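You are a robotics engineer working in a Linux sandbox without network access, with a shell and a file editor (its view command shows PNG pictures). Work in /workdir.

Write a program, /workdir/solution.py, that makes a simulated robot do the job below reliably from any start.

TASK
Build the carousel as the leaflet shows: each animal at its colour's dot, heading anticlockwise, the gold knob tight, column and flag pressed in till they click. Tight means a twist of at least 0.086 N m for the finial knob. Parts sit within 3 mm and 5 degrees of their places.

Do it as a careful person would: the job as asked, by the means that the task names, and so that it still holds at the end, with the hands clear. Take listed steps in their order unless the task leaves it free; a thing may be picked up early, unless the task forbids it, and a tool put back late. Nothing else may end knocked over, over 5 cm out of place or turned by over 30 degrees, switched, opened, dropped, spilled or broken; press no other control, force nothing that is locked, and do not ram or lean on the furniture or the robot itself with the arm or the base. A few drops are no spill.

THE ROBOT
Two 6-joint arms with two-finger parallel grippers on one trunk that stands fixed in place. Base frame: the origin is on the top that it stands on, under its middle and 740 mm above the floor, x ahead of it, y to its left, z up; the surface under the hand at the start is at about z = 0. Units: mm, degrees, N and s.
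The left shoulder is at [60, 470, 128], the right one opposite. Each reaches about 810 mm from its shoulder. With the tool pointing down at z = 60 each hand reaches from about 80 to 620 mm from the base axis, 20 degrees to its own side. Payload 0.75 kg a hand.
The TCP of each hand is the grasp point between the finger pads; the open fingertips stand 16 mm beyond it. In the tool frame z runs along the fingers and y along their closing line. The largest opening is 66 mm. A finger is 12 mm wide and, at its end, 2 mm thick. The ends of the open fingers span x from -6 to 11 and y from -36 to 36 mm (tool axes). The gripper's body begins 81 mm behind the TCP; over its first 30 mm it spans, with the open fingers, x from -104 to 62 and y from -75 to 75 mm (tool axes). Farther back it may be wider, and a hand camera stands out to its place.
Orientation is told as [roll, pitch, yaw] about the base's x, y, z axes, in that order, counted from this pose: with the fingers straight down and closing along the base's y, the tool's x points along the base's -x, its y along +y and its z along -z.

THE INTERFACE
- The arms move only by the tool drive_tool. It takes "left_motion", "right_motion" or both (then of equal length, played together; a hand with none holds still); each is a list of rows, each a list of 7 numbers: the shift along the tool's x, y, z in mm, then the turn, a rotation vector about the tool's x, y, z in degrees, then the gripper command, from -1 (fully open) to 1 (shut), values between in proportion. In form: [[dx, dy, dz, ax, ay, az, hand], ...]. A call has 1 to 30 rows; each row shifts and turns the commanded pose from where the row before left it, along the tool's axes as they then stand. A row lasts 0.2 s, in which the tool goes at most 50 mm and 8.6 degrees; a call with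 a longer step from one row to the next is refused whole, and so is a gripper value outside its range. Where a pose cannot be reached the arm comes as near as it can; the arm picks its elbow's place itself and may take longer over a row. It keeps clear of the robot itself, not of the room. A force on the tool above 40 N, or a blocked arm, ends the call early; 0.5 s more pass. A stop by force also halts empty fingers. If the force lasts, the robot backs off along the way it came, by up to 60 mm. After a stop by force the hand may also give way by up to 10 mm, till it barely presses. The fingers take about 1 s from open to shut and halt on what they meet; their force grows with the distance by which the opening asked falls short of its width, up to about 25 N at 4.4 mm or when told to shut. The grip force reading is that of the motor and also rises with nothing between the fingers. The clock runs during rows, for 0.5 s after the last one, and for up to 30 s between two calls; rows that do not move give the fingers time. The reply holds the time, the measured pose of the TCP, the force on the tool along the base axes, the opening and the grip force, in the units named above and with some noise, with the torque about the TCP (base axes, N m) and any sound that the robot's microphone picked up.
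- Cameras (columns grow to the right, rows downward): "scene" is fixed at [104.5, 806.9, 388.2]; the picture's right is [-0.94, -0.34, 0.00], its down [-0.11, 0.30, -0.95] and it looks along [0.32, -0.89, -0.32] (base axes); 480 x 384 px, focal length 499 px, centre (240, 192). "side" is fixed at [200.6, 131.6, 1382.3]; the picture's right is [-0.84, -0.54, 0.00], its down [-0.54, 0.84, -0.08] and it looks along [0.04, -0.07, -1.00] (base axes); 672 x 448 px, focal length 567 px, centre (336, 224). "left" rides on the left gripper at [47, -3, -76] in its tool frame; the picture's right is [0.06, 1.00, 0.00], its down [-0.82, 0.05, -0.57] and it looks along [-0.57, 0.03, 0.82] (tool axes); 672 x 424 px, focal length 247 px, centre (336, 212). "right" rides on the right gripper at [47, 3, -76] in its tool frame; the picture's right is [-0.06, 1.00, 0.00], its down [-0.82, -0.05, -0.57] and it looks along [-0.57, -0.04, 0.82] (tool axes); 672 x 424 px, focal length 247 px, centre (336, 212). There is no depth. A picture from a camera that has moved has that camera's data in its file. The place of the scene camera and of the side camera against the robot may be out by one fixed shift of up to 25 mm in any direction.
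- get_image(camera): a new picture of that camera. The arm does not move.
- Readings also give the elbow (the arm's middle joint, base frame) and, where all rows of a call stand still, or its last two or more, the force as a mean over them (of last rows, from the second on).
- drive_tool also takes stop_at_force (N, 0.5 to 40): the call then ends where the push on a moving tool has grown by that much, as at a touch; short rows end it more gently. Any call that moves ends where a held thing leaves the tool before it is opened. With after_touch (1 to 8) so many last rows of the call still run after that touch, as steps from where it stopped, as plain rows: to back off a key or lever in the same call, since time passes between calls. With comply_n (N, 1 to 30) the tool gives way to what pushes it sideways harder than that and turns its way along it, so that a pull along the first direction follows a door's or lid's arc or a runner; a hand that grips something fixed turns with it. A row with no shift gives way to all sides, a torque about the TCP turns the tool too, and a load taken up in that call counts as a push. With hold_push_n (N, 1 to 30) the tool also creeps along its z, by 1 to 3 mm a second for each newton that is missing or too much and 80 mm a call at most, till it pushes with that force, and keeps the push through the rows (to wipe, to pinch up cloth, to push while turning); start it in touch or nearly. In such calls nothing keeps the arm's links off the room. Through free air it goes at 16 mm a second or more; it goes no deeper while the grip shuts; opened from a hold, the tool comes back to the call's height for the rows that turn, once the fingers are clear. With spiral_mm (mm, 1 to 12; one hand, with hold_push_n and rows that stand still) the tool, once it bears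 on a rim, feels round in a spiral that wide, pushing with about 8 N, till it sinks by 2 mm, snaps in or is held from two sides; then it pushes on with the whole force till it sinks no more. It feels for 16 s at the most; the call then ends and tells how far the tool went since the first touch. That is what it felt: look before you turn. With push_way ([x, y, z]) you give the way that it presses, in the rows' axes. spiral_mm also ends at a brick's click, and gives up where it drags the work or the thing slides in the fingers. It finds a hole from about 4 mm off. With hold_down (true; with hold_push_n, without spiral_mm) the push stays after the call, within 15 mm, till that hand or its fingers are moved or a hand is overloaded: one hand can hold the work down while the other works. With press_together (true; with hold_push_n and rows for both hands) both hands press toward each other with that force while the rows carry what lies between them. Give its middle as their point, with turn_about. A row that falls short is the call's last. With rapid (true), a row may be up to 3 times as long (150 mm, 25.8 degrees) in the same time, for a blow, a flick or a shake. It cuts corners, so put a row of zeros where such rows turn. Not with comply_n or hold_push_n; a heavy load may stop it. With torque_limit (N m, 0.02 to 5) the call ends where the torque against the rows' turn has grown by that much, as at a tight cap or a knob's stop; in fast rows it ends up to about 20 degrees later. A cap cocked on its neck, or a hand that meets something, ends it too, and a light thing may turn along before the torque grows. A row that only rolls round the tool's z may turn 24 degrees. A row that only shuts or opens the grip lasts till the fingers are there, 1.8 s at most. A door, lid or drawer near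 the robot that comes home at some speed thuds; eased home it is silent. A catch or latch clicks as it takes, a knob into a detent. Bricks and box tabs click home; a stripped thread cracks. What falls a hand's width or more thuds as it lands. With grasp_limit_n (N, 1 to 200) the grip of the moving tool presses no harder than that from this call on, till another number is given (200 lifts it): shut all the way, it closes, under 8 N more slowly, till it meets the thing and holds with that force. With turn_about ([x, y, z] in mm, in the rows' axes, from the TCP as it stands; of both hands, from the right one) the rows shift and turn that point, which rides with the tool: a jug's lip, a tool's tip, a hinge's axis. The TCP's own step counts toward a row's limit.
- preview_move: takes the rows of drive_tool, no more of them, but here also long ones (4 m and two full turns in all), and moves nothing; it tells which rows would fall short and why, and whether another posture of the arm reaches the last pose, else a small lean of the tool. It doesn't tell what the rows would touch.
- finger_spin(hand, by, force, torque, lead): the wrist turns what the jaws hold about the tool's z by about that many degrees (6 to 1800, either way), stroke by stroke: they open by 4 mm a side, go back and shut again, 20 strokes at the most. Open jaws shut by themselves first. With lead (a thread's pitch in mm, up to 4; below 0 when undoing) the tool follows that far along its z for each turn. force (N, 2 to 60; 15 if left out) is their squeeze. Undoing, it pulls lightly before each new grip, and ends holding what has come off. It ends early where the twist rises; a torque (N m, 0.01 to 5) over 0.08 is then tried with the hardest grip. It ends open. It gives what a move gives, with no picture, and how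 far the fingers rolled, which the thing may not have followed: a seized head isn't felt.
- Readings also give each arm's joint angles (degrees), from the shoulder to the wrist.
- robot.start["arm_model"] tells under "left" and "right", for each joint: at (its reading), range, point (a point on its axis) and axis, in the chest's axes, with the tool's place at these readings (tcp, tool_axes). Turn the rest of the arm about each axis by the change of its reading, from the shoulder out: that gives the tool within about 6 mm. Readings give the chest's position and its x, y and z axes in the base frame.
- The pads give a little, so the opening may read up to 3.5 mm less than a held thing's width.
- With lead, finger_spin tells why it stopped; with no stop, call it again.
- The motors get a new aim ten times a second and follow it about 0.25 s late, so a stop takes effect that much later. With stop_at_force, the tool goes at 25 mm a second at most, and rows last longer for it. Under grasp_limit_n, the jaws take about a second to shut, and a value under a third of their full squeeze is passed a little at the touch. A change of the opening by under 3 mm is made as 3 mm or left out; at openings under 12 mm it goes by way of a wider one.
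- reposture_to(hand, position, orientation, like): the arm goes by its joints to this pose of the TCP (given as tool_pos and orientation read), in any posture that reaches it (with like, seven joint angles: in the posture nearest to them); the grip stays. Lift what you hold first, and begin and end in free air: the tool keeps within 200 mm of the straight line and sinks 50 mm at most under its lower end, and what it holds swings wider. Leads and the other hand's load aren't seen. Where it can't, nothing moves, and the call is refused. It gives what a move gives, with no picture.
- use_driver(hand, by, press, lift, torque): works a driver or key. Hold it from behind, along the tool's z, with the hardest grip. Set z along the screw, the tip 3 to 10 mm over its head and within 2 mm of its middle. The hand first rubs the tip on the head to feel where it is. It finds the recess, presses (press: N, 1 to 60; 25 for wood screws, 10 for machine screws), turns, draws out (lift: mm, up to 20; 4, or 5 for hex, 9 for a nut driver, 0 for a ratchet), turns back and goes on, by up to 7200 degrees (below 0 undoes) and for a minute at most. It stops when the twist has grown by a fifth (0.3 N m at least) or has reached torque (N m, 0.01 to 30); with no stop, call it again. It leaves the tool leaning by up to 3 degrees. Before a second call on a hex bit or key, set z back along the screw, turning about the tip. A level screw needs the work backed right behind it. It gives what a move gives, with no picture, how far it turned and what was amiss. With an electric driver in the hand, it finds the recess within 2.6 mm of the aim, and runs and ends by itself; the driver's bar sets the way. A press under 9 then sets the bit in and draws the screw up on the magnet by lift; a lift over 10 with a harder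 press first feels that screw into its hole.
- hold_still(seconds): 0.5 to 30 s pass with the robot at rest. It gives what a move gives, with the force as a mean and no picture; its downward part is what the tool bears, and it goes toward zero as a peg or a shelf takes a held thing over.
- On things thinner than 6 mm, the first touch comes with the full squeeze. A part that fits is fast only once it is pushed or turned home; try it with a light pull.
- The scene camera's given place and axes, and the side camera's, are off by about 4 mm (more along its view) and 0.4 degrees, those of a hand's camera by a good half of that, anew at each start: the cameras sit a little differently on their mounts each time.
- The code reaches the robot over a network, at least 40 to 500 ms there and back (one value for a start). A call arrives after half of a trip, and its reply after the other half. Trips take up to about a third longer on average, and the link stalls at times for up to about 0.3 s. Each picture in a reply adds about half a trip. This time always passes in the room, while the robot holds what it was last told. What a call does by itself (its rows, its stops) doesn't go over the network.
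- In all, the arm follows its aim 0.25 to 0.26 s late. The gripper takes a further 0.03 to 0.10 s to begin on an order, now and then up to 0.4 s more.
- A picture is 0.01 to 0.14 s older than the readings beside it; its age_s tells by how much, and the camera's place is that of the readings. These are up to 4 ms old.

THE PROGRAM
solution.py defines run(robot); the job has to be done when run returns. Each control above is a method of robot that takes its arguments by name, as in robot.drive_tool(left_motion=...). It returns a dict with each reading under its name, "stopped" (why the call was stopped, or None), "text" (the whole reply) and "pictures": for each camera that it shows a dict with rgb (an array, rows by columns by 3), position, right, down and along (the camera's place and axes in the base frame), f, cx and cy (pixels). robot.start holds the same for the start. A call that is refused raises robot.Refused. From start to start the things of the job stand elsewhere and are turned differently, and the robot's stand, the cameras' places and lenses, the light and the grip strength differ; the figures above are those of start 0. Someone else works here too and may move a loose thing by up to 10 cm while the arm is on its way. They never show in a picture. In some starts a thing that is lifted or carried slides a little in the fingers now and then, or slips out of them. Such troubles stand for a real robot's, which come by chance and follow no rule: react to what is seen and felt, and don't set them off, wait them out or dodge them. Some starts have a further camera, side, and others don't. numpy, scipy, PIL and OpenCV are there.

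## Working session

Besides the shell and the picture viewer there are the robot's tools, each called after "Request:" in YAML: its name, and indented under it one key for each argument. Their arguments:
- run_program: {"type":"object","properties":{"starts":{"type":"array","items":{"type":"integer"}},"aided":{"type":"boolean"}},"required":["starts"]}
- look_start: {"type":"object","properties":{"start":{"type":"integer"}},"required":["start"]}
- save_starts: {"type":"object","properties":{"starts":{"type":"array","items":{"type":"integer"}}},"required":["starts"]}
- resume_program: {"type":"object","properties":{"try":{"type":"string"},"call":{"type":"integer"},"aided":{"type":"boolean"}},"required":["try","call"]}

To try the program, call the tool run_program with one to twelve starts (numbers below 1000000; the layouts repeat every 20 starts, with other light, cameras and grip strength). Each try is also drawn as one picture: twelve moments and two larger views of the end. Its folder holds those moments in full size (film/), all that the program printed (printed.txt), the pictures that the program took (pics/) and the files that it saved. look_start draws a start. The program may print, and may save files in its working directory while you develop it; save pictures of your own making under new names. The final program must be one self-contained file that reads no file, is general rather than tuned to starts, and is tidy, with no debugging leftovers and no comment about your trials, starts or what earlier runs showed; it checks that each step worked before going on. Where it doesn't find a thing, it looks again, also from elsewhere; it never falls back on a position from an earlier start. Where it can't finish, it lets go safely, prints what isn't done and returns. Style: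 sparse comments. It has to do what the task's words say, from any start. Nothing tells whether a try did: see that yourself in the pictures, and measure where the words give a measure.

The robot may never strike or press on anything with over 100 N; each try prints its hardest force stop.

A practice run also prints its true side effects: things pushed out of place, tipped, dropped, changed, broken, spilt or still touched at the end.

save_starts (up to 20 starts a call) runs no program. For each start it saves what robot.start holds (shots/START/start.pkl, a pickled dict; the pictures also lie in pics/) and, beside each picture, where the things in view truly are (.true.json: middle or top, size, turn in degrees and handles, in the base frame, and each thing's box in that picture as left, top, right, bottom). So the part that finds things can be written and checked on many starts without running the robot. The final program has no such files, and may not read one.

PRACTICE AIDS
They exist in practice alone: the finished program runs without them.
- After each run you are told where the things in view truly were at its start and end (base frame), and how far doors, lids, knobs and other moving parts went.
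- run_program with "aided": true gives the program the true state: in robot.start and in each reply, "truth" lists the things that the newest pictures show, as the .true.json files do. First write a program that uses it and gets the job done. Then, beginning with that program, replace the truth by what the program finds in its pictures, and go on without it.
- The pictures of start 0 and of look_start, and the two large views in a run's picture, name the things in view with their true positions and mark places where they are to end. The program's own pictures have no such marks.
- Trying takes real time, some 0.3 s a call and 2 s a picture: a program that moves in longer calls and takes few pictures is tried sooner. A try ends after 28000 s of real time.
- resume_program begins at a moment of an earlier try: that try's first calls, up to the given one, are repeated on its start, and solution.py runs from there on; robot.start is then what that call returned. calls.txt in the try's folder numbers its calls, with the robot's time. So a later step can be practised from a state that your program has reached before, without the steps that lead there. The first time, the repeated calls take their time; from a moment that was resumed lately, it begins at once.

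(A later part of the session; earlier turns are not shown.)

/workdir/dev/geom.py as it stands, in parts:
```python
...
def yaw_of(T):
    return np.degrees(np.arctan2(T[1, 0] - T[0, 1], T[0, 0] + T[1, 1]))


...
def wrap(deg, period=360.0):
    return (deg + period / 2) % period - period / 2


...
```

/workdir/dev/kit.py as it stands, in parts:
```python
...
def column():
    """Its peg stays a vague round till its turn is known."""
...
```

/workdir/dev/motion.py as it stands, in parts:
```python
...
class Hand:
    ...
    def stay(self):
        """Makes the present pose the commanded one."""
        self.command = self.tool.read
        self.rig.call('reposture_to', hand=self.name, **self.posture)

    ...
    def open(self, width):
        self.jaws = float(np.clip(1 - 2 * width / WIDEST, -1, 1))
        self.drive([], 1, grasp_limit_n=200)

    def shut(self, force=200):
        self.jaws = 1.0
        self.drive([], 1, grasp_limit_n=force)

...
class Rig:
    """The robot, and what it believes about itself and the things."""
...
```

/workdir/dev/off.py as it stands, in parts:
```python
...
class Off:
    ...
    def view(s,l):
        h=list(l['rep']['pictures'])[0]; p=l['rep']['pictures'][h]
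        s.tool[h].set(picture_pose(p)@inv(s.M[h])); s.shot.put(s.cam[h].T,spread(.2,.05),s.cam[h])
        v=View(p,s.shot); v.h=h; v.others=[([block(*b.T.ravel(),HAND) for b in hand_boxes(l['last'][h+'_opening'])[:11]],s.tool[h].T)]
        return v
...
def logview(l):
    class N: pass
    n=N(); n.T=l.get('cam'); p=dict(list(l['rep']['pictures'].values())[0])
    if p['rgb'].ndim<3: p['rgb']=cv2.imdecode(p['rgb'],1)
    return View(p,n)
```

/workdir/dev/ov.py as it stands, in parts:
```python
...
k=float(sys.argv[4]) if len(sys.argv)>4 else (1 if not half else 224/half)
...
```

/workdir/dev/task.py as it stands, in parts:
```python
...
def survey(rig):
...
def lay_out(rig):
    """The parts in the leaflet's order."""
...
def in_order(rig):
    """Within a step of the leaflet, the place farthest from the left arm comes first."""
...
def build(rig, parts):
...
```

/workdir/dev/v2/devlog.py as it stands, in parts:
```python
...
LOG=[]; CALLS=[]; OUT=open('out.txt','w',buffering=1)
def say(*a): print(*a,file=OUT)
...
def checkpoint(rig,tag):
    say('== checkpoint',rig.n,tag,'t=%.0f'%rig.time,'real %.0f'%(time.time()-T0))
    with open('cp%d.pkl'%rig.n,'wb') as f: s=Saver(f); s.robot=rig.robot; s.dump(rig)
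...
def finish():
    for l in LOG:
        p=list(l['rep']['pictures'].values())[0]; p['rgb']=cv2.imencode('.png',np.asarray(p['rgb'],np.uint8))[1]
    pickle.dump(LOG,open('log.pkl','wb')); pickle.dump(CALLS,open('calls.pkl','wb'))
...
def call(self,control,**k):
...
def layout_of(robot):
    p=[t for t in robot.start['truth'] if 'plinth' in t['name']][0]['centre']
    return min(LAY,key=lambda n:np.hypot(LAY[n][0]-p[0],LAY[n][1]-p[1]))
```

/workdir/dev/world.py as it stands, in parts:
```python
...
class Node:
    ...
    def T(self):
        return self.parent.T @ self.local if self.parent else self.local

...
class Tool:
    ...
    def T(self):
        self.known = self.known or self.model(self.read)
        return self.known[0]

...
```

```bash
cd /workdir/dev; cat task.py
```

```text
from plan import *


# ---------------------------------------------------------------- finding the parts

SWEEP = ((10, 55, 0, 0), (45, 55, 0, 0), (-25, 60, -60, -50), (25, 70, -80, 40), (-5, 45, 20, -90), (55, 50, -30, 60))


def lose(part):
    part.found, part.missed, part.built, part.views = False, True, False, 0


def sweep(rig, hand, parts, centre, fallen=False):
    """Looks at a region from one side after another till each of these parts has shown twice."""
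    park(rig.other(hand))
    for turn, down, x, y in SWEEP:
        unsure = [part for part in parts if not part.found or part.views < 2]
        if not unsure:
            break
        target = centre + [x, y * hand.side, 0]
        if all(part.found for part in unsure):
            target = np.mean([part.T[:3, 3] for part in unsure], 0)
        if not overlook(hand, target, turn, down, 300, 20):
            continue
        view = rig.view(hand)
        see(rig, view, rig.plinth)
        for part in rig.parts:
            seen = see(rig, view, part) if part.found and not part.built else None
            part.views += bool(seen)
            if seen is False and part.views < 2 and part in parts:
                lose(part)
        for part in parts:
            if not part.found:
                seek(rig, view, part, centre, fallen)
    return all(part.found and part.views > 1 for part in parts)


def seek(rig, view, part, centre, fallen):
    rests = [part.kind.standing()] + [part.kind.lying()] * (fallen and bool(part.kind.falls))
    regions = [(way, centre * [1, 1, 0] + 2 * UP, 180) for way in rests]
    if fallen and norm(rig.plinth.T[:2, 3] - centre[:2]) < 240:
        regions += [(way, rig.plinth.T[:3, 3] + DECK * UP, 75) for way in rests]
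    if spot(rig, view, part, regions, FALLEN if fallen else MOVED):
        away = np.r_[unit((part.middle - view.node.T[:3, 3]) * [1, 1, fallen]), 0, 0, 0]
        rig.belief.loosen(part, np.outer(away, away) * 7 ** 2)
        part.play, part.views = LYING if fallen else STANDING, 1


def find_carousel(rig):
    """Goes by the plinth, or by the canopy once that hides it."""
    plinth, flat = rig.plinth, spread([40, 40, 0.3], [0.1, 0.1, 20])
    mark = rig.canopy if rig.canopy.built else plinth
    known, above_table = plinth.T, UP * mark.T[2, 3]
    for y, hand in itertools.product((0, 120, -120), [hand for hand in rig.hands if not hand.held]):
        centre = known[:3, 3] + [0, y, 0] + above_table
        park(rig.other(hand))
        if not overlook(hand, centre, 0, 65 - 20 * (mark is not plinth), 320):
            continue
        view = rig.view(hand)
        if spot(rig, view, mark, [(mark.kind.standing(), centre, 170)], flat, 0.55):
            if mark is plinth:
                rig.votes = np.zeros(4)
                orient(rig, view, plinth)
            else:
                T, seat = mark.T, min(mark.seats, key=lambda seat: abs(yaw_of(inv(mark.T) @ known @ seat)))
                plinth.put(T @ inv(seat), STANDING)
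                mark.put(T, SEATED, plinth)
            plinth.play = spread([2.5, 2.5, 0.05], [0.03, 0.03, 2])
            return
    raise Trouble('the plinth is not in sight')


def calibrate(rig, hand):
    """Views of the plinth from all round tell the arm's errors."""
    park(rig.other(hand))
    for turn, down, far in ((0, 65, 290), (45, 50, 280), (-40, 50, 280), (10, 35, 300), (-15, 80, 270)):
        if overlook(hand, rig.plinth.middle, turn, down, far):
            view = rig.view(hand)
            if see(rig, view, rig.plinth):
                orient(rig, view, rig.plinth)
            else:
                find_carousel(rig)


def survey(rig):
    find_carousel(rig)
    for hand in rig.hands:
        calibrate(rig, hand)
        sweep(rig, hand, [part for part in rig.parts if part.side == hand.side], np.array([300, 270 * hand.side, 0]))
    for hand, y in itertools.product(rig.hands, (130, 380, 270)):
        missing = [part for part in rig.parts if part.views < 2]
        if missing:
            sweep(rig, hand, missing, np.array([280, y * hand.side, 0]))
    if not all(part.found for part in rig.parts):
        raise Trouble('not all parts are in sight')
    clouds = np.vstack([apply(part.T, part.kind.cloud) for part in rig.parts])
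    rig.stock, rig.back = clouds[:, :2], max(400, clouds[:, 0].max(), rig.plinth.T[0, 3] + 90) + 15
    rig.floor = TRAY_FLOOR


def recover(rig, part):
    """Finds a part that isn't where it was, and checks on its neighbours."""
    last = part.middle * [1, 1, 0]
    near = [p for p in rig.parts if p is part or not p.built and norm(p.middle[:2] - last[:2]) < 200]
    for p in near:
        p.views = min(p.views, 1)
    places = sorted(itertools.product((150, 340), (-420, -210, 0, 210, 420), [0]), key=lambda p: norm(p - last))
    for centre in [last, last] + places:
        centre = np.clip(centre, [150, -450, 0], [400, 450, 0])
        hand = min(rig.hands, key=lambda hand: norm(hand.chain.shoulder - centre))
        sweep(rig, hand, near, centre, True)
        near = [part]
        if part.found and part.views > 1:
            return
    raise Trouble(f'the {part.name} is not in sight')


# ---------------------------------------------------------------- taking and leaving

def fetch(rig, hand, part, grip):
    planned, far, wide = part.T, standoff(part.kind, grip), grip.width + TAKING

    def grasp():
        return (part.T if part.kind.period else turned_like(part.T, planned)) @ grip.T

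    park(rig.other(hand))
    if not hand.travel(behind(grasp(), far), wide):
        raise Trouble(f'no way to the {part.name}')
    for back in (far, 20):
        hand.line(behind(grasp(), back), step=8)
        if see(rig, rig.view(hand), part) is False:
            lose(part)
        if not part.found or apart(grasp(), planned @ grip.T, 25, 25) > 1:
            hand.line(behind(hand.T, far + 15 - back))
            raise Trouble(f'the {part.name} is not where it was')
    T = grasp()
    hand.settle(behind(T, 12), within=0.8, tries=3)
    hand.line(T, step=5)
    hand.settle(T, within=0.8, height=0.8, tries=2)
    say('   miss', hand.miss(T))
    hand.shut()
    say('   opening', hand.opening)
    if not -5 < hand.opening - grip.width < 3:
        hand.open(wide)
        hand.line(behind(hand.T, far), free=False)
        lose(part)
        raise Trouble(f'the {part.name} is not between the fingers')
    part.pieces, part.squared, part.marks = part.kind.pieces, False, 0
    part.put(hand.T @ inv(grip.T), GRIPPED, hand.frame, UP * 8)
    hand.held, hand.grip = part, grip
    hand.slack.forget(0.3)
    hand.line(above(hand.T, LIFT), step=6)
    see(rig, rig.view(hand), part)


def lower(hand, part, goal, height, mouth, step=1.2, point=0.0):
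    """Lowers a part in straight steps, steering a point of its axis, to a height over the goal; False if blocked."""
    out = unit((goal[:3, 3] - hand.chain.shoulder) * [1, 1, 0])
    across, calm, pushed, pauses, last = np.cross(UP, out), 2.0, 0.0, 5, None
    while True:
        z, miss = part.T[2, 3], apply(goal, UP * point) - apply(part.T, UP * point)
        over, sideways, down = z - goal[2, 3] - mouth, miss @ across, step
        say('   . %5.1f r%5.1f t%5.1f F %.1f' % (over, miss @ out, sideways, hand.force[2]))
        if over + mouth < height + 0.4:
            return True
        if over > 1.5:
            calm = np.clip(hand.force[2], calm, 6)
        if hand.force[2] > calm + 3 or pushed > (14 if over > 1.5 else 4.5):
            return False
        if 0.5 < over < 3 and norm(miss[:2]) > 0.8 and pauses:
            down, pauses = 0.3, pauses - 1
        steer = (out * np.clip(0.3 * miss @ out, -0.45, 0.45)
                 + across * np.clip(0.6 * sideways + 0.5 * (sideways - (last or sideways)), -1.2, 1.2))
        if not hand.drive([pose(steer - UP * down) @ hand.command]):
            return False
        sunk, last = z - part.T[2, 3], sideways
        pushed = 0 if sunk > 0.6 * step else pushed + down - sunk


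def release(hand, part):
    hand.line(hand.T, free=False)
    hand.held = None
    part.put(part.T, LYING)
    hand.open(hand.grip.width + LEAVING)
    hand.slack.forget(0.3)
    hand.line(behind(hand.T, standoff(part.kind, hand.grip)), step=6, free=False)


def set_down(rig, hand, part, goal):
    park(rig.other(hand))
    if not hand.travel(above(goal, 25) @ inv(part.local)):
        raise Trouble(f'no way to set the {part.name} down')
    rig.belief.loosen(part, 0.3 * part.play)
    watch(rig, part, [hand], [])
    goal = goal if part.kind.period else turned_like(goal, part.T)
    hand.line(above(goal, 9) @ inv(part.local), step=4)
    lower(hand, part, goal, -5, 2, step=1.5)
    release(hand, part)
    part.views = 2
    if see(rig, rig.view(hand), part) is False:
        lose(part)


# ---------------------------------------------------------------- mounting

def vantage(rig, hand, part, goal):
    """Takes the other hand to where its camera best shows the held part over its goal."""
    other, kind = rig.other(hand), part.kind
    mouth, space = apply(goal, UP * kind.depth), Space(other)
    seated = goal @ inv(part.local)
    skin = box_points(hand_boxes(hand.opening + LEAVING), 25)
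    space.add_partner([apply(T, skin) for T in (seated, behind(seated, standoff(kind, hand.grip)))]
                      + [apply(part.T, kind.cloud)])
    own = unit((mouth - hand.camera.T[:3, 3]) * [1, 1, 0])
    target, wide, options = mouth - UP * 0.25 * (mouth[2] - DECK - 30), norm(kind.hull[:, :2].max(0)), []
    views = itertools.product(range(-75, 76, 15), (18, 30, 42), (125, 160, 205), (14, -2))
    for turn, down, far, high in sorted(views, key=lambda view: view[2]):
        T = aim(other, target, bearing(other, target) + turn, down, far + 0.4 * wide, high)
        if len(options) < 45 and other.room(T) > 3 and space.gap(T, WIDEST) > 12:
            view, shown = Prospect(rig.lens[other.name], T @ other.camera.local), []
            for thing in (part, part.landmarks[-1]):
                edges = Edges(view, thing.pieces, thing.T, rig.screens(thing, other) + [(other.boxes(WIDEST), T)], gap=7)
                shown.append((1 / (1 + (np.linalg.norm(apply(thing.T, edges.X) - mouth, axis=1) / 50) ** 2)).sum())
            crosswise = norm(np.cross(own, unit((mouth - view.T[:3, 3]) * [1, 1, 0])))
            options.append((np.log(np.add(shown, 2)).sum() + crosswise, T))
            options[-1] += ((turn, down, far, high, np.round(shown)),)  # dbg
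    for option in sorted(options, key=lambda option: -option[0])[:4]:
        if other.travel(option[1], WIDEST, 12):
            say('   vantage', len(options), option[2])
            return True
    return False


def watch(rig, part, hands, landmarks):
    """Brings the estimates of the carousel and the part up to date; tells whether the part showed."""
    steady, seen = [], []
    for hand in hands:
        view = rig.view(hand)
        base = [see(rig, view, rig.plinth)]
        steady += base + [see(rig, view, mark, *[rig.plinth] * (not base[0])) for mark in landmarks[1:]]
        seen.append(see(rig, view, part))
    if hand.held is part and not any(seen) and not see_slid(rig, view, part):
        raise Trouble(f'the {part.name} does not show in the hand')
    if landmarks and not any(steady):
        rig.plinth.found = False
        raise Trouble('the carousel is not where it was')
    return any(seen)


def aimed(rig, part, seat):
    """The seat in the base frame; where any turn will do, with the part's present one."""
    goal = rig.plinth.T @ seat
    return turned_like(goal, part.T) if part.spins else goal


def misfit(rig, part, seat):
    """How far the part's foot is beside and over its seat, and by how many degrees it is askew."""
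    d = between(aimed(rig, part, seat), part.T)
    say('   misfit', d[:3], np.degrees(d[3:]))
    return norm(d[:2]), d[2], np.degrees(norm(d[3:]))


def square_up(rig, hand, column, hands):
    """Finds how the column's peg is turned, from views of it at a few turns."""
    start, space = hand.T, Space(hand)
    axis = pose(column.T[:3, 3])
    for turn in (0, -18, 18):
        T = axis @ pose(R=rz(turn)) @ inv(axis) @ start
        if turn == 0 or hand.room(T) > 2 and space.gap(T, hand.opening) > 2 and hand.line(T):
            view = rig.view(hands[0])
            see(rig, view, rig.plinth)
            see(rig, view, column)
            nominal = turned_like(column.T, hand.T @ inv(hand.grip.T))
            column.marks = column.marks + peg_marks(rig, view, column, nominal)
            say('   peg', turn, PEG_TURNS[column.marks.argmax()], np.round(column.marks[::3], 1))
    column.local = inv(hand.T) @ nominal @ pose(R=rz(PEG_TURNS[column.marks.argmax()]))
    column.pieces, column.squared = [SQUARE_PEG] + COLUMN.pieces[1:], True
    rig.belief.loosen(column, np.pad(np.outer(column.local[:3, 2], column.local[:3, 2]), (3, 0)) * np.radians(2) ** 2)


def align(rig, hand, part, seat, hands):
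    """Brings the part upright over the mouth of its seat, coming from above."""
    depth, rise = part.kind.depth, part.kind.rise
    for shares in ((0.6, 0.35), (0.8, 0.4), (0.8, 0.4)):
        for share in shares:
            hand.line(above(aimed(rig, part, seat), depth + share * rise) @ inv(part.local), step=4)
            watch(rig, part, hands, part.landmarks)
            beside, _, askew = misfit(rig, part, seat)
            if askew > 15 or beside > 20:
                raise Trouble(f'the {part.name} is not held as it seemed')
        if askew < 1.3 and beside < 3:
            return
    if askew > 2.5:
        raise Trouble(f'the {part.name} cannot be held upright')


def enter(rig, hand, part, seat, hands):
    """Tries the mouth lightly, at the likeliest spot and then round it, till the foot goes in."""
    kind = part.kind
    for shift in [(0, 0), (0, 0)] + list(polar(0.9, rig.rng.uniform(0, 360) + np.array([0, 120, 240]))):
        align(rig, hand, part, seat, hands)
        goal = pose([*shift, 0]) @ aimed(rig, part, seat)
        checkpoint(rig, 'hover ' + part.name)
        if lower(hand, part, goal, kind.depth - part.bite, kind.depth):
            return goal
        say('   BLOCKED')
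        withdraw(rig, hand, part, seat)
    raise Trouble(f'the {part.name} does not go in')


def withdraw(rig, hand, part, seat):
    rise = (rig.plinth.T @ seat)[2, 3] + part.kind.depth + part.kind.rise - part.T[2, 3]
    hand.line(above(hand.T, max(rise, 0)), step=4, free=False)
    rig.belief.loosen(part, 0.3 * part.play)
    rig.belief.loosen(rig.plinth, 0.1 * rig.plinth.play)


def press(rig, hand, part, goal, force, point):
    """Pushes straight down, making up for the joints' give, till that force is read or a click is heard."""
    chain, clicks, lowest = hand.chain, rig.clicks, goal[2, 3] - 8
    J = hand.jacobian(apply(hand.tool.read @ part.local, UP * point))
    command, free = chain.joints(hand.command), np.array([0.4, 0.4, 0, 0.006, 0.006, 0.006])
    for _ in range(int(force / 2) + 4):
        if rig.clicks > clicks or hand.force[2] > force or norm(hand.force) > 36 or part.T[2, 3] < lowest:
            break
        drift = between(part.T @ pose(UP * point), goal @ pose(UP * point)) * [1, 1, 0, 1, 1, 1]
        say('   p %5.1f' % (part.T[2, 3] - goal[2, 3]), drift[:2], np.degrees(drift[3:]), hand.force)
        steer = np.clip(0.6 * (drift - np.clip(drift, -free, free)), -3 * free, 3 * free)
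        command = command + np.linalg.solve(J, steer) - 2.5 * J[2] / JOINT_STIFFNESS
        if not hand.drive([chain.tool(command)]):
            break
    say('   P %5.1f' % (part.T[2, 3] - goal[2, 3]), hand.force)


def screw(rig, hand, part):
    raise Trouble('no screwing yet')


def mount(rig, hand, part, goal):
    kind, seat = part.kind, inv(rig.plinth.T) @ goal
    park(rig.other(hand))
    if not hand.travel(above(goal, kind.depth + kind.rise) @ inv(part.local)):
        raise Trouble(f'no way to the place of the {part.name}')
    rig.belief.loosen(part, 0.3 * part.play)
    watch(rig, part, [hand], [])
    hands = [rig.other(hand), hand] if vantage(rig, hand, part, rig.plinth.T @ seat) else [hand]
    if kind is COLUMN and not part.squared:
        return square_up(rig, hand, part, hands)
    clicks, point = rig.clicks, inv(part.local)[2, 3] - 8
    try:
        goal = enter(rig, hand, part, seat, hands)
        lower(hand, part, goal, 0.5, kind.depth, 2.2, point)
        checkpoint(rig, 'in ' + part.name)
        if kind is KNOB:
            screw(rig, hand, part)
        elif rig.clicks == clicks:
            press(rig, hand, part, goal, 34 if part.clicks else 6, point)
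            hand.line(hand.T, free=False)
        if part.clicks and rig.clicks == clicks:
            raise Trouble(f'the {part.name} does not click')
        rig.belief.loosen(part, part.play)
        rig.belief.loosen(rig.plinth, 0.2 * rig.plinth.play)
        if hand.held and not part.clicks:
            watch(rig, part, hands, part.landmarks)
            beside, over, askew = misfit(rig, part, seat)
            if beside > 3 or over > 3 or askew > 6:
                raise Trouble(f'the {part.name} does not go home')
    except Trouble:
        if hand.held:
            part.squared = False
            withdraw(rig, hand, part, seat)
        raise
    release(hand, part)
    left = part.T
    part.put(aimed(rig, part, seat), SEATED * (0.1 if part.clicks else 1), rig.plinth)
    part.built, part.seat = True, seat
    if not (watch(rig, part, hands, part.landmarks) and is_seated(rig, part)) and not part.clicks:
        part.put(left, LYING)
        lose(part)
        raise Trouble(f'the {part.name} does not sit in its place')


def is_seated(rig, part):
    beside, over, askew = misfit(rig, part, part.seat)
    return np.hypot(beside, over) < 2.8 and askew < 4.5


# ---------------------------------------------------------------- the job

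class Part(Thing):
    """It goes to any turn of its seat on the plinth that looks the same; bite is the depth that tells it has entered."""

    def __init__(self, rig, name, kind, side, seat, landmarks=(), period=None, clicks=False, bite=4.5):
        super().__init__(rig.belief, name, kind)
        period = kind.period if period is None else period
        self.side, self.clicks, self.bite, self.spins = side, clicks, bite, not period
        self.seats = [seat @ pose(R=rz(yaw)) for yaw in range(0, 360, period or 15)]
        self.landmarks, self.views = [rig.plinth, *landmarks], 0
        self.seat = self.squared = self.marks = None
        rig.things.append(self)
        rig.parts.append(self)


def lay_out(rig):
    """The parts in the leaflet's order."""
    rig.plinth = Thing(rig.belief, 'plinth', PLINTH)
    rig.plinth.local, rig.plinth.built = pose([290, 20, 0]), True
    rig.things.append(rig.plinth)
    shoulder = DECK - PEG + SHOULDER
    column = Part(rig, 'column', COLUMN, -1, pose(UP * (DECK - PEG)), period=90, clicks=True)
    for k, (name, kind) in enumerate(ANIMALS.items()):
        Part(rig, name, kind, 1, pose([*polar(55, 90 * k), DECK - kind.depth], rz(90 * k + 90)))
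    for k in range(4):
        Part(rig, 'pole', POLE, 1, pose([*polar(75, 90 * k + 45), DECK - POLE.depth]))
    canopy = rig.canopy = Part(rig, 'canopy', CANOPY, -1, pose(UP * shoulder), [column])
    knob = Part(rig, 'knob', KNOB, -1, pose(UP * (shoulder + HUB_TOP)), [column, canopy], bite=2.5)
    Part(rig, 'flag', FLAG, -1, pose(UP * (shoulder + HUB_TOP + KNOB_TOP - FLAG.depth)), [canopy, knob],
         period=0, clicks=True, bite=3.5)


def in_order(rig):
    """Within a step of the leaflet, the place farthest from the left arm comes first."""
    def near(part):
        return -norm((rig.plinth.T @ part.seats[0])[:3, 3] - rig.left.chain.shoulder)

    parts = rig.parts
    return parts[:1] + sorted(parts[1:5], key=near) + sorted(parts[5:9], key=near) + parts[9:]


def advance(rig, part):
    """Does the next thing that the part needs."""
    if not rig.plinth.found:
        return find_carousel(rig)
    if not part.found:
        return recover(rig, part)
    held = any(hand.held is part for hand in rig.hands)
    seats = [rig.plinth.T @ seat for seat in part.seats]
    if part.kind is COLUMN and not (held and part.squared):
        seats = [seats[0] @ pose(R=rz(yaw)) for yaw in range(0, 360, 15)]
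    hand, grip, goal, final = Planner(rig, part).next_move(None if held else part.T, seats)
    say('plan', part.name, hand.name, 'held' if held else 'fetch', final, goal[:3, 3], 'lean %.0f' % (180 - tilt_of(goal @ grip.T)), 't=%.0f' % rig.time)
    if not held:
        fetch(rig, hand, part, grip)
    elif final:
        mount(rig, hand, part, goal)
    else:
        set_down(rig, hand, part, goal)


def build(rig, parts):
    for part in parts:
        troubles = 0
        for _ in range(30):
            if part.built or troubles > 7:
                break
            try:
                advance(rig, part)
            except Trouble as trouble:
                say('TROUBLE', trouble)
                troubles += 1
        if not part.built:
            return
        checkpoint(rig, 'done ' + part.name)
```

```bash
cd /workdir/dev; cat devlog.py build.py x8.py off.py ov.py brief.sh; ls ../runs; ls ../runs/013_start0 | head -20
```

```text
from task import *
import pickle,time
np.set_printoptions(suppress=True,linewidth=170,precision=2)
LOG=[]; CALLS=[]; OUT=open('out.txt','w',buffering=1)
def say(*a): print(*a,file=OUT)
KINDS=[PLINTH,COLUMN,POLE,CANOPY,KNOB,FLAG,*ANIMALS.values()]
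class Saver(pickle.Pickler):
    def persistent_id(s,o):
        if o is s.robot: return 'robot'
        if isinstance(o,Kind): return 'k%d'%KINDS.index(o)
        if isinstance(o,Grip): return ('g',o.T,o.width,o.cost,o.final)
        if isinstance(o,(Cone,Plate)):
            for i,k in enumerate(KINDS):
                for j,p in enumerate(k.pieces+k.holder):
                    if p is o: return ('p',i,j)
        if isinstance(o,View): return ('v',o.f,o.centre,o.corner)
        if isinstance(o,type) and o.__name__ in globals() and o.__module__==Rig.__module__: return ('c',o.__name__)
class Loader(pickle.Unpickler):
    def persistent_load(s,i):
        if isinstance(i,str): return s.robot if i=='robot' else KINDS[int(i[1:])]
        if i[0]=='c': return globals()[i[1]]
        if i[0]=='g': return Grip(*i[1:])
        if i[0]=='p': return (KINDS[i[1]].pieces+KINDS[i[1]].holder)[i[2]]
        v=View.__new__(View); v.f,v.centre,v.corner=i[1:]; return v
def checkpoint(rig,tag):
    say('== checkpoint',rig.n,tag,'t=%.0f'%rig.time,'real %.0f'%(time.time()-T0))
    with open('cp%d.pkl'%rig.n,'wb') as f: s=Saver(f); s.robot=rig.robot; s.dump(rig)
def restore(robot,path):
    s=Loader(open(path,'rb')); s.robot=robot; return s.load()
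T0=time.time()
def finish():
    for l in LOG:
        p=list(l['rep']['pictures'].values())[0]; p['rgb']=cv2.imencode('.png',np.asarray(p['rgb'],np.uint8))[1]
    pickle.dump(LOG,open('log.pkl','wb')); pickle.dump(CALLS,open('calls.pkl','wb'))
_call=Rig.call
def call(self,control,**k):
    r=_call(self,control,**k)
    self.n=getattr(self,'n',0)+1
    if 'time' in r: self.time=r['time']; self.last={a:b for a,b in r.items() if a!='pictures'}
    if 'truth' in r: self.truth=r['truth']
    ex=[l for l in r['text'].split('\n') if not l.startswith(('left_','right_','chest','time','left joints','right joints','taken','stops so far'))]
    if ex: say('   #%d'%self.n,ex)
    if control=='get_image': LOG.append(dict(n=self.n,tag=getattr(self,'tag',''),rep=dict(r,pictures={a:dict(b) for a,b in r['pictures'].items()}),last=getattr(self,'last',None),fits=[]))
    return r
Rig.call=call
_drive=Hand.drive
def drive(self,*a,**k):
    r=_drive(self,*a,**k); l=self.rig.last
    CALLS.append((self.rig.n,self.name,self.chain.joints(self.command),self.q,self.force,np.array(l[self.name+'_wrist_torque']),r)); return r
Hand.drive=drive
_fit=Fit.__init__
def fit_init(self,*a,**k):
    _fit(self,*a,**k); Fit.last=self; Fit.all.append(self)
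Fit.__init__=fit_init; Fit.all=[]
def state(rig,view): LOG[-1].update(cam=view.node.T,tools={x.name:(x.T,x.opening) for x in rig.hands},things={t.name+(str(i) if t.name=='pole' else ''):t.T for i,t in enumerate(rig.things) if t.found})
_see=see
def see(rig,view,thing,*a,**k):
    T0=thing.T; r=_see(rig,view,thing,*a,**k); f=Fit.last; d=between(T0,thing.T); Fit.all=[]
    if r is False or r and (thing.kind is PLINTH or not thing.built or f.shock>20): say('     see #%d'%LOG[-1]['n'],[h.name for h in rig.hands if h.camera is view.node][0][0],thing.name,r,f.count,round(f.quality,2),d[:3],np.degrees(d[3:]),'chi %.0f'%getattr(f,'shock',-1))
    if hasattr(f,'good'): LOG[-1]['fits'].append((thing.name,view.project(apply(thing.T if r else f.T,f.edges.X)),f.good))
    state(rig,view)
    return r
_spot=spot
def spot(rig,view,thing,*a,**k):
    Fit.all=[]; t0=time.time(); r=_spot(rig,view,thing,*a,**k)
    say('     spot #%d'%LOG[-1]['n'],thing.name,r,thing.middle,'yaw %.0f tilt %.0f'%(yaw_of(thing.T),tilt_of(thing.T)),[(f.count,round(float(f.quality),2)) for f in Fit.all],'%.1fs'%(time.time()-t0))
    if Fit.all:
        f=max(Fit.all,key=lambda f:f.quality*f.count/(f.count+8))
        if hasattr(f,'good'): LOG[-1]['fits'].append((thing.name,view.project(apply(thing.T if r else f.T,f.edges.X)),f.good))
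    Fit.all=[]; state(rig,view); return r
_orient=orient
def orient(rig,view,p):
    _orient(rig,view,p); say('     votes',rig.votes,round(yaw_of(p.T),1))
LAY={0: [298, 32, 169], 1: [322, 47, -22], 2: [363, 27, -28], 3: [346, 40, 75], 4: [290, 69, 105], 5: [253, 78, -15], 6: [294, 52, 73], 7: [315, 77, -168], 8: [353, 15, 86], 9: [340, 36, 36], 10: [248, -52, -15], 11: [200, 91, -99], 12: [318, 13, 178], 13: [319, -36, -175], 14: [349, 41, 152], 15: [271, 34, 20], 16: [322, 4, -164], 17: [352, -12, 29], 18: [323, 30, -17], 19: [275, 33, -79]}
def layout_of(robot):
    p=[t for t in robot.start['truth'] if 'plinth' in t['name']][0]['centre']
    return min(LAY,key=lambda n:np.hypot(LAY[n][0]-p[0],LAY[n][1]-p[1]))
"python3 build.py [dev files...] : joins the modules into ../solution.py"
import sys,re
def body(f):
    s=open(f).read()
    return re.sub(r'^from (geom|kin|kit|world|motion|sight|plan|task|devlog) import \*\n+','',s,flags=re.M).strip('\n')
open('../solution.py','w').write('\n\n\n'.join(body(f+'.py') for f in sys.argv[1:])+'\n')
from devlog import *
MODE={}
def resync(hand):
    l=hand.rig.last; n=hand.name
    hand.rig.call('reposture_to',hand=n,position=list(l[n+'_tool_pos']),orientation=list(l[n+'_orientation']),like=list(l[n+'_joint angles']))
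    hand.command=tool_reading(l,n)
def state_(tag,hand,part,seat):
    f,t=offset(part,seat); say('   *',tag,'foot',f,'tilt %.1f yaw %.1f'%(t,yaw_of(inv(aimed(part,seat))@part.T)),'F',hand.force,'t=%.0f'%hand.rig.time)
def descend(hand,part,seat,height,shift=(0,0),most=14):
    last=np.zeros(2)
    for i in range(most):
        m=apply(part.socket.T@seat,UP*height)+[*shift,0]-part.T[:3,3]
        if m[2]>-.4 or hand.force[2]>5.5: break
        s=np.clip(.55*m[:2]+.5*(m[:2]-last),-1.5,1.5); last=m[:2]
        hand.drive([pose([*s,-1.0])@hand.command])
        state_('step',hand,part,seat)
def spiral(hand,part,seat,hands,push,wide=3):
    rig=hand.rig; way=[float(v) for v in -hand.command[2,:3]]
    rig.call('drive_tool',**{hand.name+'_motion':[[0,0,0,0,0,0,hand.jaws]]*3},hold_push_n=push,spiral_mm=wide,push_way=way)
    state_('spiral',hand,part,seat); resync(hand); state_('resync',hand,part,seat); hand.check_load()
    rig.belief.loosen(part,part.play); watch(rig,part,hands); state_('seen',hand,part,seat)
def see(rig,view,thing,least=0.42,start=None,_s=see):
    st=thing.stack; thing.stack=lambda:[thing]
    try: return _s(rig,view,thing,least,start)
    finally: del thing.stack
def square_up(rig,hand,part,hands):
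    yaws,score=np.arange(-45,45,1.5),0
    for h in hands:
        view=rig.view(h)
        for thing in(rig.plinth,part): see(rig,view,thing)
        others,marks=rig.screens(part)+[(part.pieces[1:],part.T)],[]
        for yaw in yaws:
            T=part.T@pose(R=rz(yaw)); e=Edges(view,part.pieces[:1],T,others); k=e.few(200)
            marks.append(e.strength(view,view.project(apply(T,e.X)),k,1.5).sum() if len(e) else 0)
        score=score+np.array(marks)
    say('   peg yaw',yaws[score.argmax()],np.round(score[::2]).astype(int))
    part.put(part.T@pose(R=rz(yaws[score.argmax()])),part.play,hand.frame)
def mount(rig,hand,part,goal):
    kind,seat,other=part.kind,inv(part.socket.T)@goal,rig.other(hand); d=kind.depth
    park(other)
    if not hand.travel(above(goal,d+kind.rise)@inv(part.local)): raise Trouble('no way')
    rig.belief.loosen(part,0.3*part.play); watch(rig,part,[hand])
    if kind is COLUMN:
        square_up(rig,hand,part,[hand])
        goal=Planner(rig,part).move(None,[part.socket.T@s for s in part.seats],True)[3]; seat=inv(part.socket.T)@goal
        hand.travel(above(goal,d+kind.rise)@inv(part.local))
    hands=[other,hand] if vantage(rig,hand,part,goal) else [hand]
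    for height in(d+min(16,kind.rise),d+9,d+5):
        hand.line(above(aimed(part,seat),height)@inv(part.local),step=4)
        watch(rig,part,hands); state_('align',hand,part,seat)
    checkpoint(rig,'hover '+part.name)
    a=rig.rng.uniform(0,360); shift=polar(MODE['off'],a); say('   shift',shift)
    descend(hand,part,seat,d-4,shift)
    if offset(part,seat)[0][2]>d-3 or MODE['off']:
        spiral(hand,part,seat,hands,MODE['push'])
    if offset(part,seat)[0][2]>d-3:
        hand.line(above(hand.T,12),step=4); rig.fails=getattr(rig,'fails',0)+1; MODE['off']*=.5
        raise Trouble('not in')
    clicks=rig.clicks
    for force in((10,18,26,34) if part.clicks else (7,)):
        if rig.clicks>clicks: break
        n=int(offset(part,seat)[0][2]+25)//3
        hand.drive([above(hand.command,-3*(i+1)) for i in range(n)],stop_at_force=force); state_('press %d'%force,hand,part,seat)
    rig.belief.loosen(part,part.play); watch(rig,part,hands); state_('pressed',hand,part,seat)
    checkpoint(rig,'pressed '+part.name)
    z=offset(part,seat)[0][2]
    release(hand,part,part.socket,SEATED)
    part.put(above(aimed(part,seat),z),SEATED,part.socket)
    watch(rig,part,hands); state_('seated',hand,part,seat); part.built=True
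def run(robot):
    try: work(robot)
    finally: finish()
def work(robot):
    n=layout_of(robot)
    if n in(0,7): COLUMN.grips=grips([(0,0,122)],8,12,15,(5,15,25))
    rig=Rig(robot); lay_out(rig); survey(rig); checkpoint(rig,'survey'); P=in_order(rig)
    off,push,parts={0:(0,12,[P[0],P[9]]),7:(1.5,12,[P[0],P[5],P[6]]),1:(1.5,12,[P[0],P[1],P[2]]),10:(1.5,10,P[5:9]),11:(0,10,P[1:5]),4:(0,10,P[5:9])}[n]
    for p in parts:
        MODE.update(off=off,push=push)
        for i in range(5):
            if p.built: break
            try: advance(rig,p)
            except Trouble as t: say('TROUBLE',t)
        if not p.built: break
        checkpoint(rig,'done '+p.name)
"offline helpers"
import pickle,time,sys
from motion import *
from mont import mont
np.set_printoptions(suppress=True,linewidth=170,precision=2)
def read_pose(r,h): return pose(r[h+'_tool_pos'],Rotation.from_euler('xyz',r[h+'_orientation'],degrees=True).as_matrix()@DOWN_POSE)
class Off:
    def __init__(s,start):
        s.b=Belief(); s.tool={};s.cam={};s.M={}
        for h in('left','right'):
            s.tool[h]=Tool(s.b,Chain(start['arm_model'][h],np.array([0,0,128.]))); s.tool[h].set(read_pose(start,h))
            s.M[h]=inv(s.tool[h].read)@picture_pose(start['pictures'][h])
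            s.cam[h]=Node(s.b,spread(2.5,.3),s.M[h].copy(),s.tool[h])
        s.shot=Node(s.b,spread(.2,.05)); s.rng=np.random.default_rng(0)
    def view(s,l):
        h=list(l['rep']['pictures'])[0]; p=l['rep']['pictures'][h]
        s.tool[h].set(picture_pose(p)@inv(s.M[h])); s.shot.put(s.cam[h].T,spread(.2,.05),s.cam[h])
        v=View(p,s.shot); v.h=h; v.others=[([block(*b.T.ravel(),HAND) for b in hand_boxes(l['last'][h+'_opening'])[:11]],s.tool[h].T)]
        return v
    def see(s,v,t,others=[],upd=True):
        f=Fit(v,t.pieces,t.T,s.b.doubt(t,s.shot),v.others+others,s.rng)
        if f.quality>.5 and upd: s.b.update(t,s.shot,f.seen,f.info)
        return f
def draw(v,fs,k=2,gamma=1):
    im=cv2.resize((255*(v.rgb/255)**gamma).astype(np.uint8)[...,::-1],None,fx=k,fy=k,interpolation=cv2.INTER_CUBIC)
    for uv,ok in fs:
        for p,o in zip(uv,ok):
            cv2.circle(im,tuple(np.rint(((p+.5)*k-.5)*16).astype(int)),10,(0,255,0) if o else (255,0,255),-1,cv2.LINE_AA,4)
    return im
def calibrated():
    L=pickle.load(open('../runs/004_start0/log.pkl','rb')); S=pickle.load(open('../shots/0/start.pkl','rb'))
    o=Off(S); pl=Thing(o.b,'plinth',PLINTH); pl.put(pose([298,32,0],rz(169)),spread([.5,.5,.1],[.05,.05,.5]))
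    o.log=[]
    for l in L:
        if l['tag']=='img cal':
            v=o.view(l); g=pl.T; t0=time.time(); C=o.shot.T; f=o.see(v,pl); d=between(g,f.T)
            o.log.append((v.h[0],f.count,round(f.quality,2),d[:3].round(2),np.degrees(d[3:]).round(2),round(f.surprise,1),round(time.time()-t0,2)))
    return o,pl
if __name__=='__main__':
    o,pl=calibrated()
    for l in o.log[:12]+o.log[22:34]: print(*l)
    for h in o.tool: print(h,np.degrees(o.tool[h].x[:11]),o.tool[h].x[11:],between(o.M[h],o.cam[h].local)*[1,1,1,57,57,57],np.sqrt(np.diag(o.b.P)[o.cam[h].cols][:3]))
    print(pl.T[:3,3],yaw_of(pl.T)); pickle.dump((o,pl),open('/tmp/o0.pkl','wb'))
def rectify(v,T,u0,u1,z0,z1,k=6,gamma=1,grid=10):
    "picture laid on the x-z plane of T"
    u,z=np.meshgrid(u0+(np.arange((u1-u0)*k)+.5)/k,z1-(np.arange((z1-z0)*k)+.5)/k)
    uv=v.project(apply(T,np.stack([u,0*u,z],-1))).astype('f')
    im=cv2.remap(v.rgb,uv,None,cv2.INTER_CUBIC); im=(255*(np.clip(im,0,255)/255)**gamma).astype(np.uint8)[...,::-1].copy()
    if grid:
        for a in range(-200,200,grid):
            if u0<a<u1: im[::4,(a-u0)*k]=(255,0,255); cv2.putText(im,str(a),((a-u0)*k-8,10),0,.35,(255,0,0),1)
            if z0<a<z1: im[(z1-a)*k,::4]=(255,0,255); cv2.putText(im,str(a),(0,(z1-a)*k+4),0,.35,(255,0,0),1)
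    return im
def facing(v,p):
    d=v.node.T[:3,3]-p
    return pose(p,rz(np.degrees(np.arctan2(d[1],d[0]))+90))

def logview(l):
    class N: pass
    n=N(); n.T=l.get('cam'); p=dict(list(l['rep']['pictures'].values())[0])
    if p['rgb'].ndim<3: p['rgb']=cv2.imdecode(p['rgb'],1)
    return View(p,n)
"ov.py RUN n1,n2,.. [zoomhalf] [k] : overlay of logged fits, upright, cropped round the last fit"
from off import *
import glob
run=sorted(glob.glob('../runs/%s*'%sys.argv[1]),key=len)[0]
L={l['n']:l for l in pickle.load(open(run+'/log.pkl','rb'))}
half=int(sys.argv[3]) if len(sys.argv)>3 else 0
k=float(sys.argv[4]) if len(sys.argv)>4 else (1 if not half else 224/half)
ims=[];lab=[]
for n in map(int,sys.argv[2].split(',')):
    l=L[n]; v=logview(l)
    im=draw(v,[(f[1],f[2]) for f in l['fits']],k,.7)
    if half:
        c=l['fits'][-1][1] if l['fits'] else np.array([[336,212]])
        c=np.clip((c.min(0)+c.max(0))/2,half,[672-half,424-half]); a=((c-half)*k).astype(int); w=int(2*half*k)
        im=im[a[1]:a[1]+w,a[0]:a[0]+w]
    ims.append(im[::-1,::-1].copy()); lab.append('%d %s'%(n,l['tag']))
mont(ims,'/tmp/m.png',min(len(ims),max(1,1400//ims[0].shape[1])),lab)
sed -n '/checkpoint.*survey/,$p' /workdir/runs/$1/out.txt | grep -v "see #.* True\|\* step\|\* resync\|\* align\|miss\|checkpoint\|opening\|\['stops so far[^']*'\]$\|vantage" | sed "s/the force on the tool changed.*//; s/stopped in row//; s/the commanded pose is now the measured one/CMD=/; s/it sank and bears again, or is held from two sides/SANK/; s/the .* tool went since the first touch/went/" | cut -c1-200
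002_start0
003_start0
004_start0
005_start0
005_start25
006_start0
007_start0
008_start1
008_start10
008_start11
008_start7
009_start0
010_start0
011_start0
012_start0
012_start1
012_start7
013_start0
013_start1
013_start10
013_start11
013_start4
013_start7
calls.pkl
calls.txt
cp107.pkl
cp112.pkl
cp139.pkl
cp148.pkl
cp153.pkl
cp28.pkl
cp57.pkl
cp91.pkl
film
film.png
log.pkl
out.txt
pics
printed.txt
solution.py
```

View /workdir/start0/pics/000_side.png

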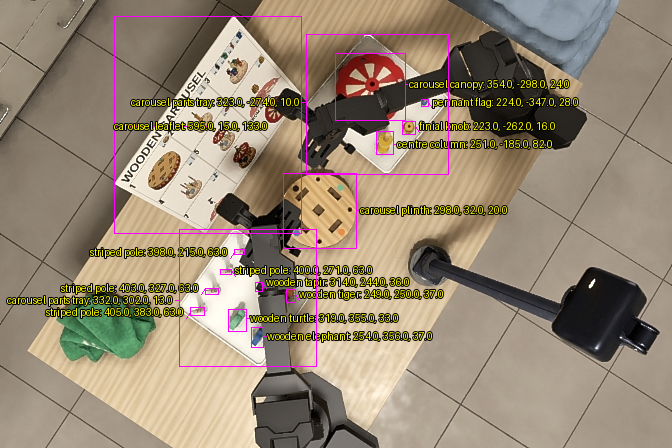

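```bash
cd /workdir; ls runs/013_start0/pics | head; ls runs/013_start0/pics | wc -l; head -40 runs/013_start0/calls.txt; du -sh runs; df -h . | tail -1; cat shots/0/pics/000_side.true.json 2>/dev/null | head -c 2500; ls shots/0 shots/0/pics
```

```text
000_left.json
000_left.png
000_right.json
000_right.png
000_scene.json
000_scene.png
000_side.json
000_side.png
004_left.json
004_left.png
116
1 3.4 s drive_tool
2 7.4 s drive_tool
3 7.8 s get_image
4 11.8 s drive_tool
5 12.2 s get_image
6 16.0 s drive_tool
7 16.3 s get_image
8 21.5 s drive_tool
9 22.0 s get_image
10 25.8 s drive_tool
11 26.2 s get_image
12 29.4 s drive_tool
13 29.8 s get_image
14 33.6 s drive_tool
15 34.0 s get_image
16 49.0 s drive_tool
17 53.0 s drive_tool
18 53.3 s get_image
19 56.9 s drive_tool
20 57.4 s get_image
21 62.5 s drive_tool
22 62.9 s get_image
23 66.7 s drive_tool
24 67.1 s get_image
25 70.3 s drive_tool
26 70.6 s get_image
27 74.8 s drive_tool
28 75.1 s get_image
29 81.7 s drive_tool
30 83.1 s drive_tool
31 83.4 s get_image
32 85.4 s drive_tool
33 85.8 s get_image
34 87.4 s drive_tool
35 88.7 s drive_tool
36 90.0 s drive_tool
37 91.3 s drive_tool
38 92.7 s drive_tool
39 94.4 s drive_tool
40 95.8 s drive_tool
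906M	runs
/dev/vda        252G  2.5G   79G   4% /
{"time_s": 0.0, "things": [{"name": "carousel plinth", "centre": [298.0, 32.0, 20.0], "size": [180.0, 180.0, 40.0], "yaw": 169.0, "tilt": 0, "foot_top_z": [0.0, 40.0], "box": [283, 173, 356, 248]}, {"name": "wooden elephant", "centre": [254.0, 356.0, 37.0], "size": [52.0, 14.0, 66.0], "yaw": -92.0, "tilt": 0, "foot_top_z": [4.0, 70.0], "box": [251, 327, 263, 347]}, {"name": "wooden tiger", "centre": [249.0, 250.0, 37.0], "size": [55.0, 14.0, 67.0], "yaw": -92.0, "tilt": 0, "foot_top_z": [4.0, 71.0], "box": [286, 289, 295, 302]}, {"name": "wooden turtle", "centre": [319.0, 355.0, 33.0], "size": [55.0, 14.0, 58.0], "yaw": -92.0, "tilt": 0, "foot_top_z": [4.0, 62.0], "box": [228, 309, 246, 331]}, {"name": "wooden tapir", "centre": [314.0, 244.0, 36.0], "size": [54.0, 14.0, 64.0], "yaw": -92.0, "tilt": 0, "foot_top_z": [4.0, 68.0], "box": [255, 282, 262, 291]}, {"name": "striped pole", "centre": [405.0, 383.0, 63.0], "size": [10.0, 10.0, 118.0], "yaw": 178.0, "tilt": 0, "foot_top_z": [4.0, 122.0], "box": [190, 307, 204, 315]}, {"name": "striped pole", "centre": [403.0, 327.0, 63.0], "size": [10.0, 10.0, 118.0], "yaw": 178.0, "tilt": 0, "foot_top_z": [4.0, 122.0], "box": [205, 288, 218, 294]}, {"name": "striped pole", "centre": [400.0, 271.0, 63.0], "size": [10.0, 10.0, 118.0], "yaw": 178.0, "tilt": 0, "foot_top_z": [4.0, 122.0], "box": [220, 269, 231, 274]}, {"name": "striped pole", "centre": [398.0, 215.0, 63.0], "size": [10.0, 10.0, 118.0], "yaw": 178.0, "tilt": 0, "foot_top_z": [4.0, 122.0], "box": [234, 249, 244, 254]}, {"name": "carousel canopy", "centre": [354.0, -298.0, 24.0], "size": [178.0, 178.0, 40.0], "yaw": -177.0, "tilt": 0, "foot_top_z": [4.0, 44.0], "box": [335, 53, 405, 120]}, {"name": "centre column", "centre":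 [251.0, -185.0, 82.0], "size": [30.0, 30.0, 155.0], "yaw": -97.0, "tilt": 0, "foot_top_z": [4.0, 159.0], "box": [376, 131, 393, 154]}, {"name": "finial knob", "centre": [223.0, -262.0, 16.0], "size": [30.0, 30.0, 24.0], "yaw": 173.0, "tilt": 0, "foot_top_z": [4.0, 28.0], "box": [402, 121, 415, 134]}, {"name": "pennant flag", "centre": [224.0, -347.0, 28.0], "size": [34.0, 16.0, 47.0], "yaw": -97.0, "tilt": 0, "foot_top_z": [4.0, 51.0], "box": [421, 99, 428, 106]}, {"name": "carousel parts tray", "centre": [332.0, 302.0, 13.0], "size": [240.0, 250.0, 26.0], "yaw": -92.0, "tilt": 0, "foot_top_z": [0.0, 26.0], "box": [179, 229, 316, 366]}, {"name": "carousel parts tray", "centre": [323.0, -274.0, 10.0], "size": [250.0, 270.0, 20.0], "yaw"shots/0:
pics
start.pkl

shots/0/pics:
000_left.json
000_left.png
000_left.true.json
000_right.json
000_right.png
000_right.true.json
000_scene.json
000_scene.png
000_scene.true.json
000_side.json
000_side.png
000_side.true.json
```

```bash
cd /workdir/dev; export OMP_NUM_THREADS=1 OPENBLAS_NUM_THREADS=1
python3 - <<'E'
s=open('devlog.py').read()
s=s.replace("""    for l in LOG:
        p=list(l['rep']['pictures'].values())[0]; p['rgb']=cv2.imencode('.png',np.asarray(p['rgb'],np.uint8))[1]
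""","")
s=s.replace("pictures={a:dict(b) for a,b in r['pictures'].items()}","pictures={a:dict(b,rgb=None) for a,b in r['pictures'].items()}")
s=s.replace("T0=time.time()\n","T0=time.time()\nimport builtins; builtins.say,builtins.checkpoint=say,checkpoint\n",1)
s+='''
def truth(rig,name):
    for t in getattr(rig,'truth',[]):
        if name in t['name']: say('   TRUE',t['name'],t['centre'],'yaw',t['yaw'],'tilt',t['tilt'],t['foot_top_z'],{k:v for k,v in t.items() if k not in('name','centre','yaw','tilt','foot_top_z','box','size')})
'''
open('devlog.py','w').write(s)
s=open('off.py').read()
s=s.replace("""def logview(l):""","""def logview(l,run=None):""").replace("""    if p['rgb'].ndim<3""","""    if p['rgb'] is None:
        import glob
        h=list(l['rep']['pictures'])[0]; p['rgb']=cv2.imread(glob.glob('%s/pics/%03d_%s.png'%(run,l['n']+1,h))[0])[...,::-1]
    if p['rgb'].ndim<3""")
open('off.py','w').write(s)
s=open('ov.py').read().replace("logview(l)","logview(l,run)")
open('ov.py','w').write(s)
E
cat > x9.py <<'E'
from devlog import *
def screw(rig, hand, part):
    other=rig.other(hand)
    truth(rig,'knob'); truth(rig,'plinth')
    for i in range(8):
        z=hand.T[2,3]
        r=rig.call('finger_spin',hand=hand.name,by=360,force=20,torque=0.13,lead=2.0)
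        say('   spin',i,r['stopped'],'dz %.1f'%(hand.T[2,3]-z),hand.force,hand.opening,'t=%.0f'%rig.time,[k for k in r if not k.startswith(('left','right','chest'))])
        rig.view(other); truth(rig,'knob'); truth(rig,'plinth')
        if 'twist' in r['text'] and 'no stop' not in r['text'] and i>1 and abs(hand.T[2,3]-z)<.6: break
    hand.stay(); hand.shut()
_sq=square_up
def square_up(rig,hand,column,hands):
    _sq(rig,hand,column,hands); say('   squared yaw',wrap(yaw_of(column.T),90)); truth(rig,'column')
def run(robot):
    try: work(robot)
    finally: finish()
def work(robot):
    n=layout_of(robot)
    rig=Rig(robot); lay_out(rig); survey(rig); checkpoint(rig,'survey'); P=in_order(rig)
    parts={0:P[:1]+P[9:],1:P[:1]+P[5:10],2:P[1:5],3:P[:1]+P[9:]}[n%4]
    build(rig,parts)
E
python3 build.py geom kin kit world motion sight plan task devlog x9; cd /tmp; time python3 -c "
import sys; sys.path.insert(0,'/workdir'); import solution"; ls /workdir/runs/013_start0/pics | sed -n 9,16p
```

```text
004_left.json
004_left.png
006_left.json
006_left.png
009_left.json
009_left.png
012_left.json
012_left.png
real	0m0.807s
user	0m0.514s
sys	0m0.104s
```

```bash
cd /workdir/dev; ls ../runs/013_start0/pics | grep png | tr '\n' ' '; grep -c get_image ../runs/013_start0/calls.txt; cat ../runs/013_start0/pics/009_left.json
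```

```text
000_left.png 000_right.png 000_scene.png 000_side.png 004_left.png 006_left.png 009_left.png 012_left.png 014_left.png 017_left.png 019_left.png 023_right.png 026_right.png 029_right.png 031_right.png 034_right.png 036_right.png 040_right.png 042_right.png 055_right.png 057_right.png 058_right.png 064_left.png 065_right.png 067_left.png 068_right.png 071_left.png 072_right.png 092_left.png 093_right.png 098_right.png 099_right.png 104_left.png 105_right.png 107_left.png 108_right.png 110_left.png 111_right.png 122_left.png 123_right.png 129_left.png 130_right.png 134_left.png 135_right.png 140_right.png 142_right.png 152_right.png 155_right.png 158_left.png 159_right.png 161_left.png 162_right.png 164_left.png 165_right.png 174_left.png 175_right.png 180_left.png 181_right.png 54
{"position": [90.3, 93.6, 280.2], "right": [0.1809, 0.9832, -0.0277], "down": [0.5837, -0.0846, 0.8075], "along": [0.7915, -0.1623, -0.5892], "f": 247.1, "cx": 336.0, "cy": 212.0, "age_s": 0.032}
```

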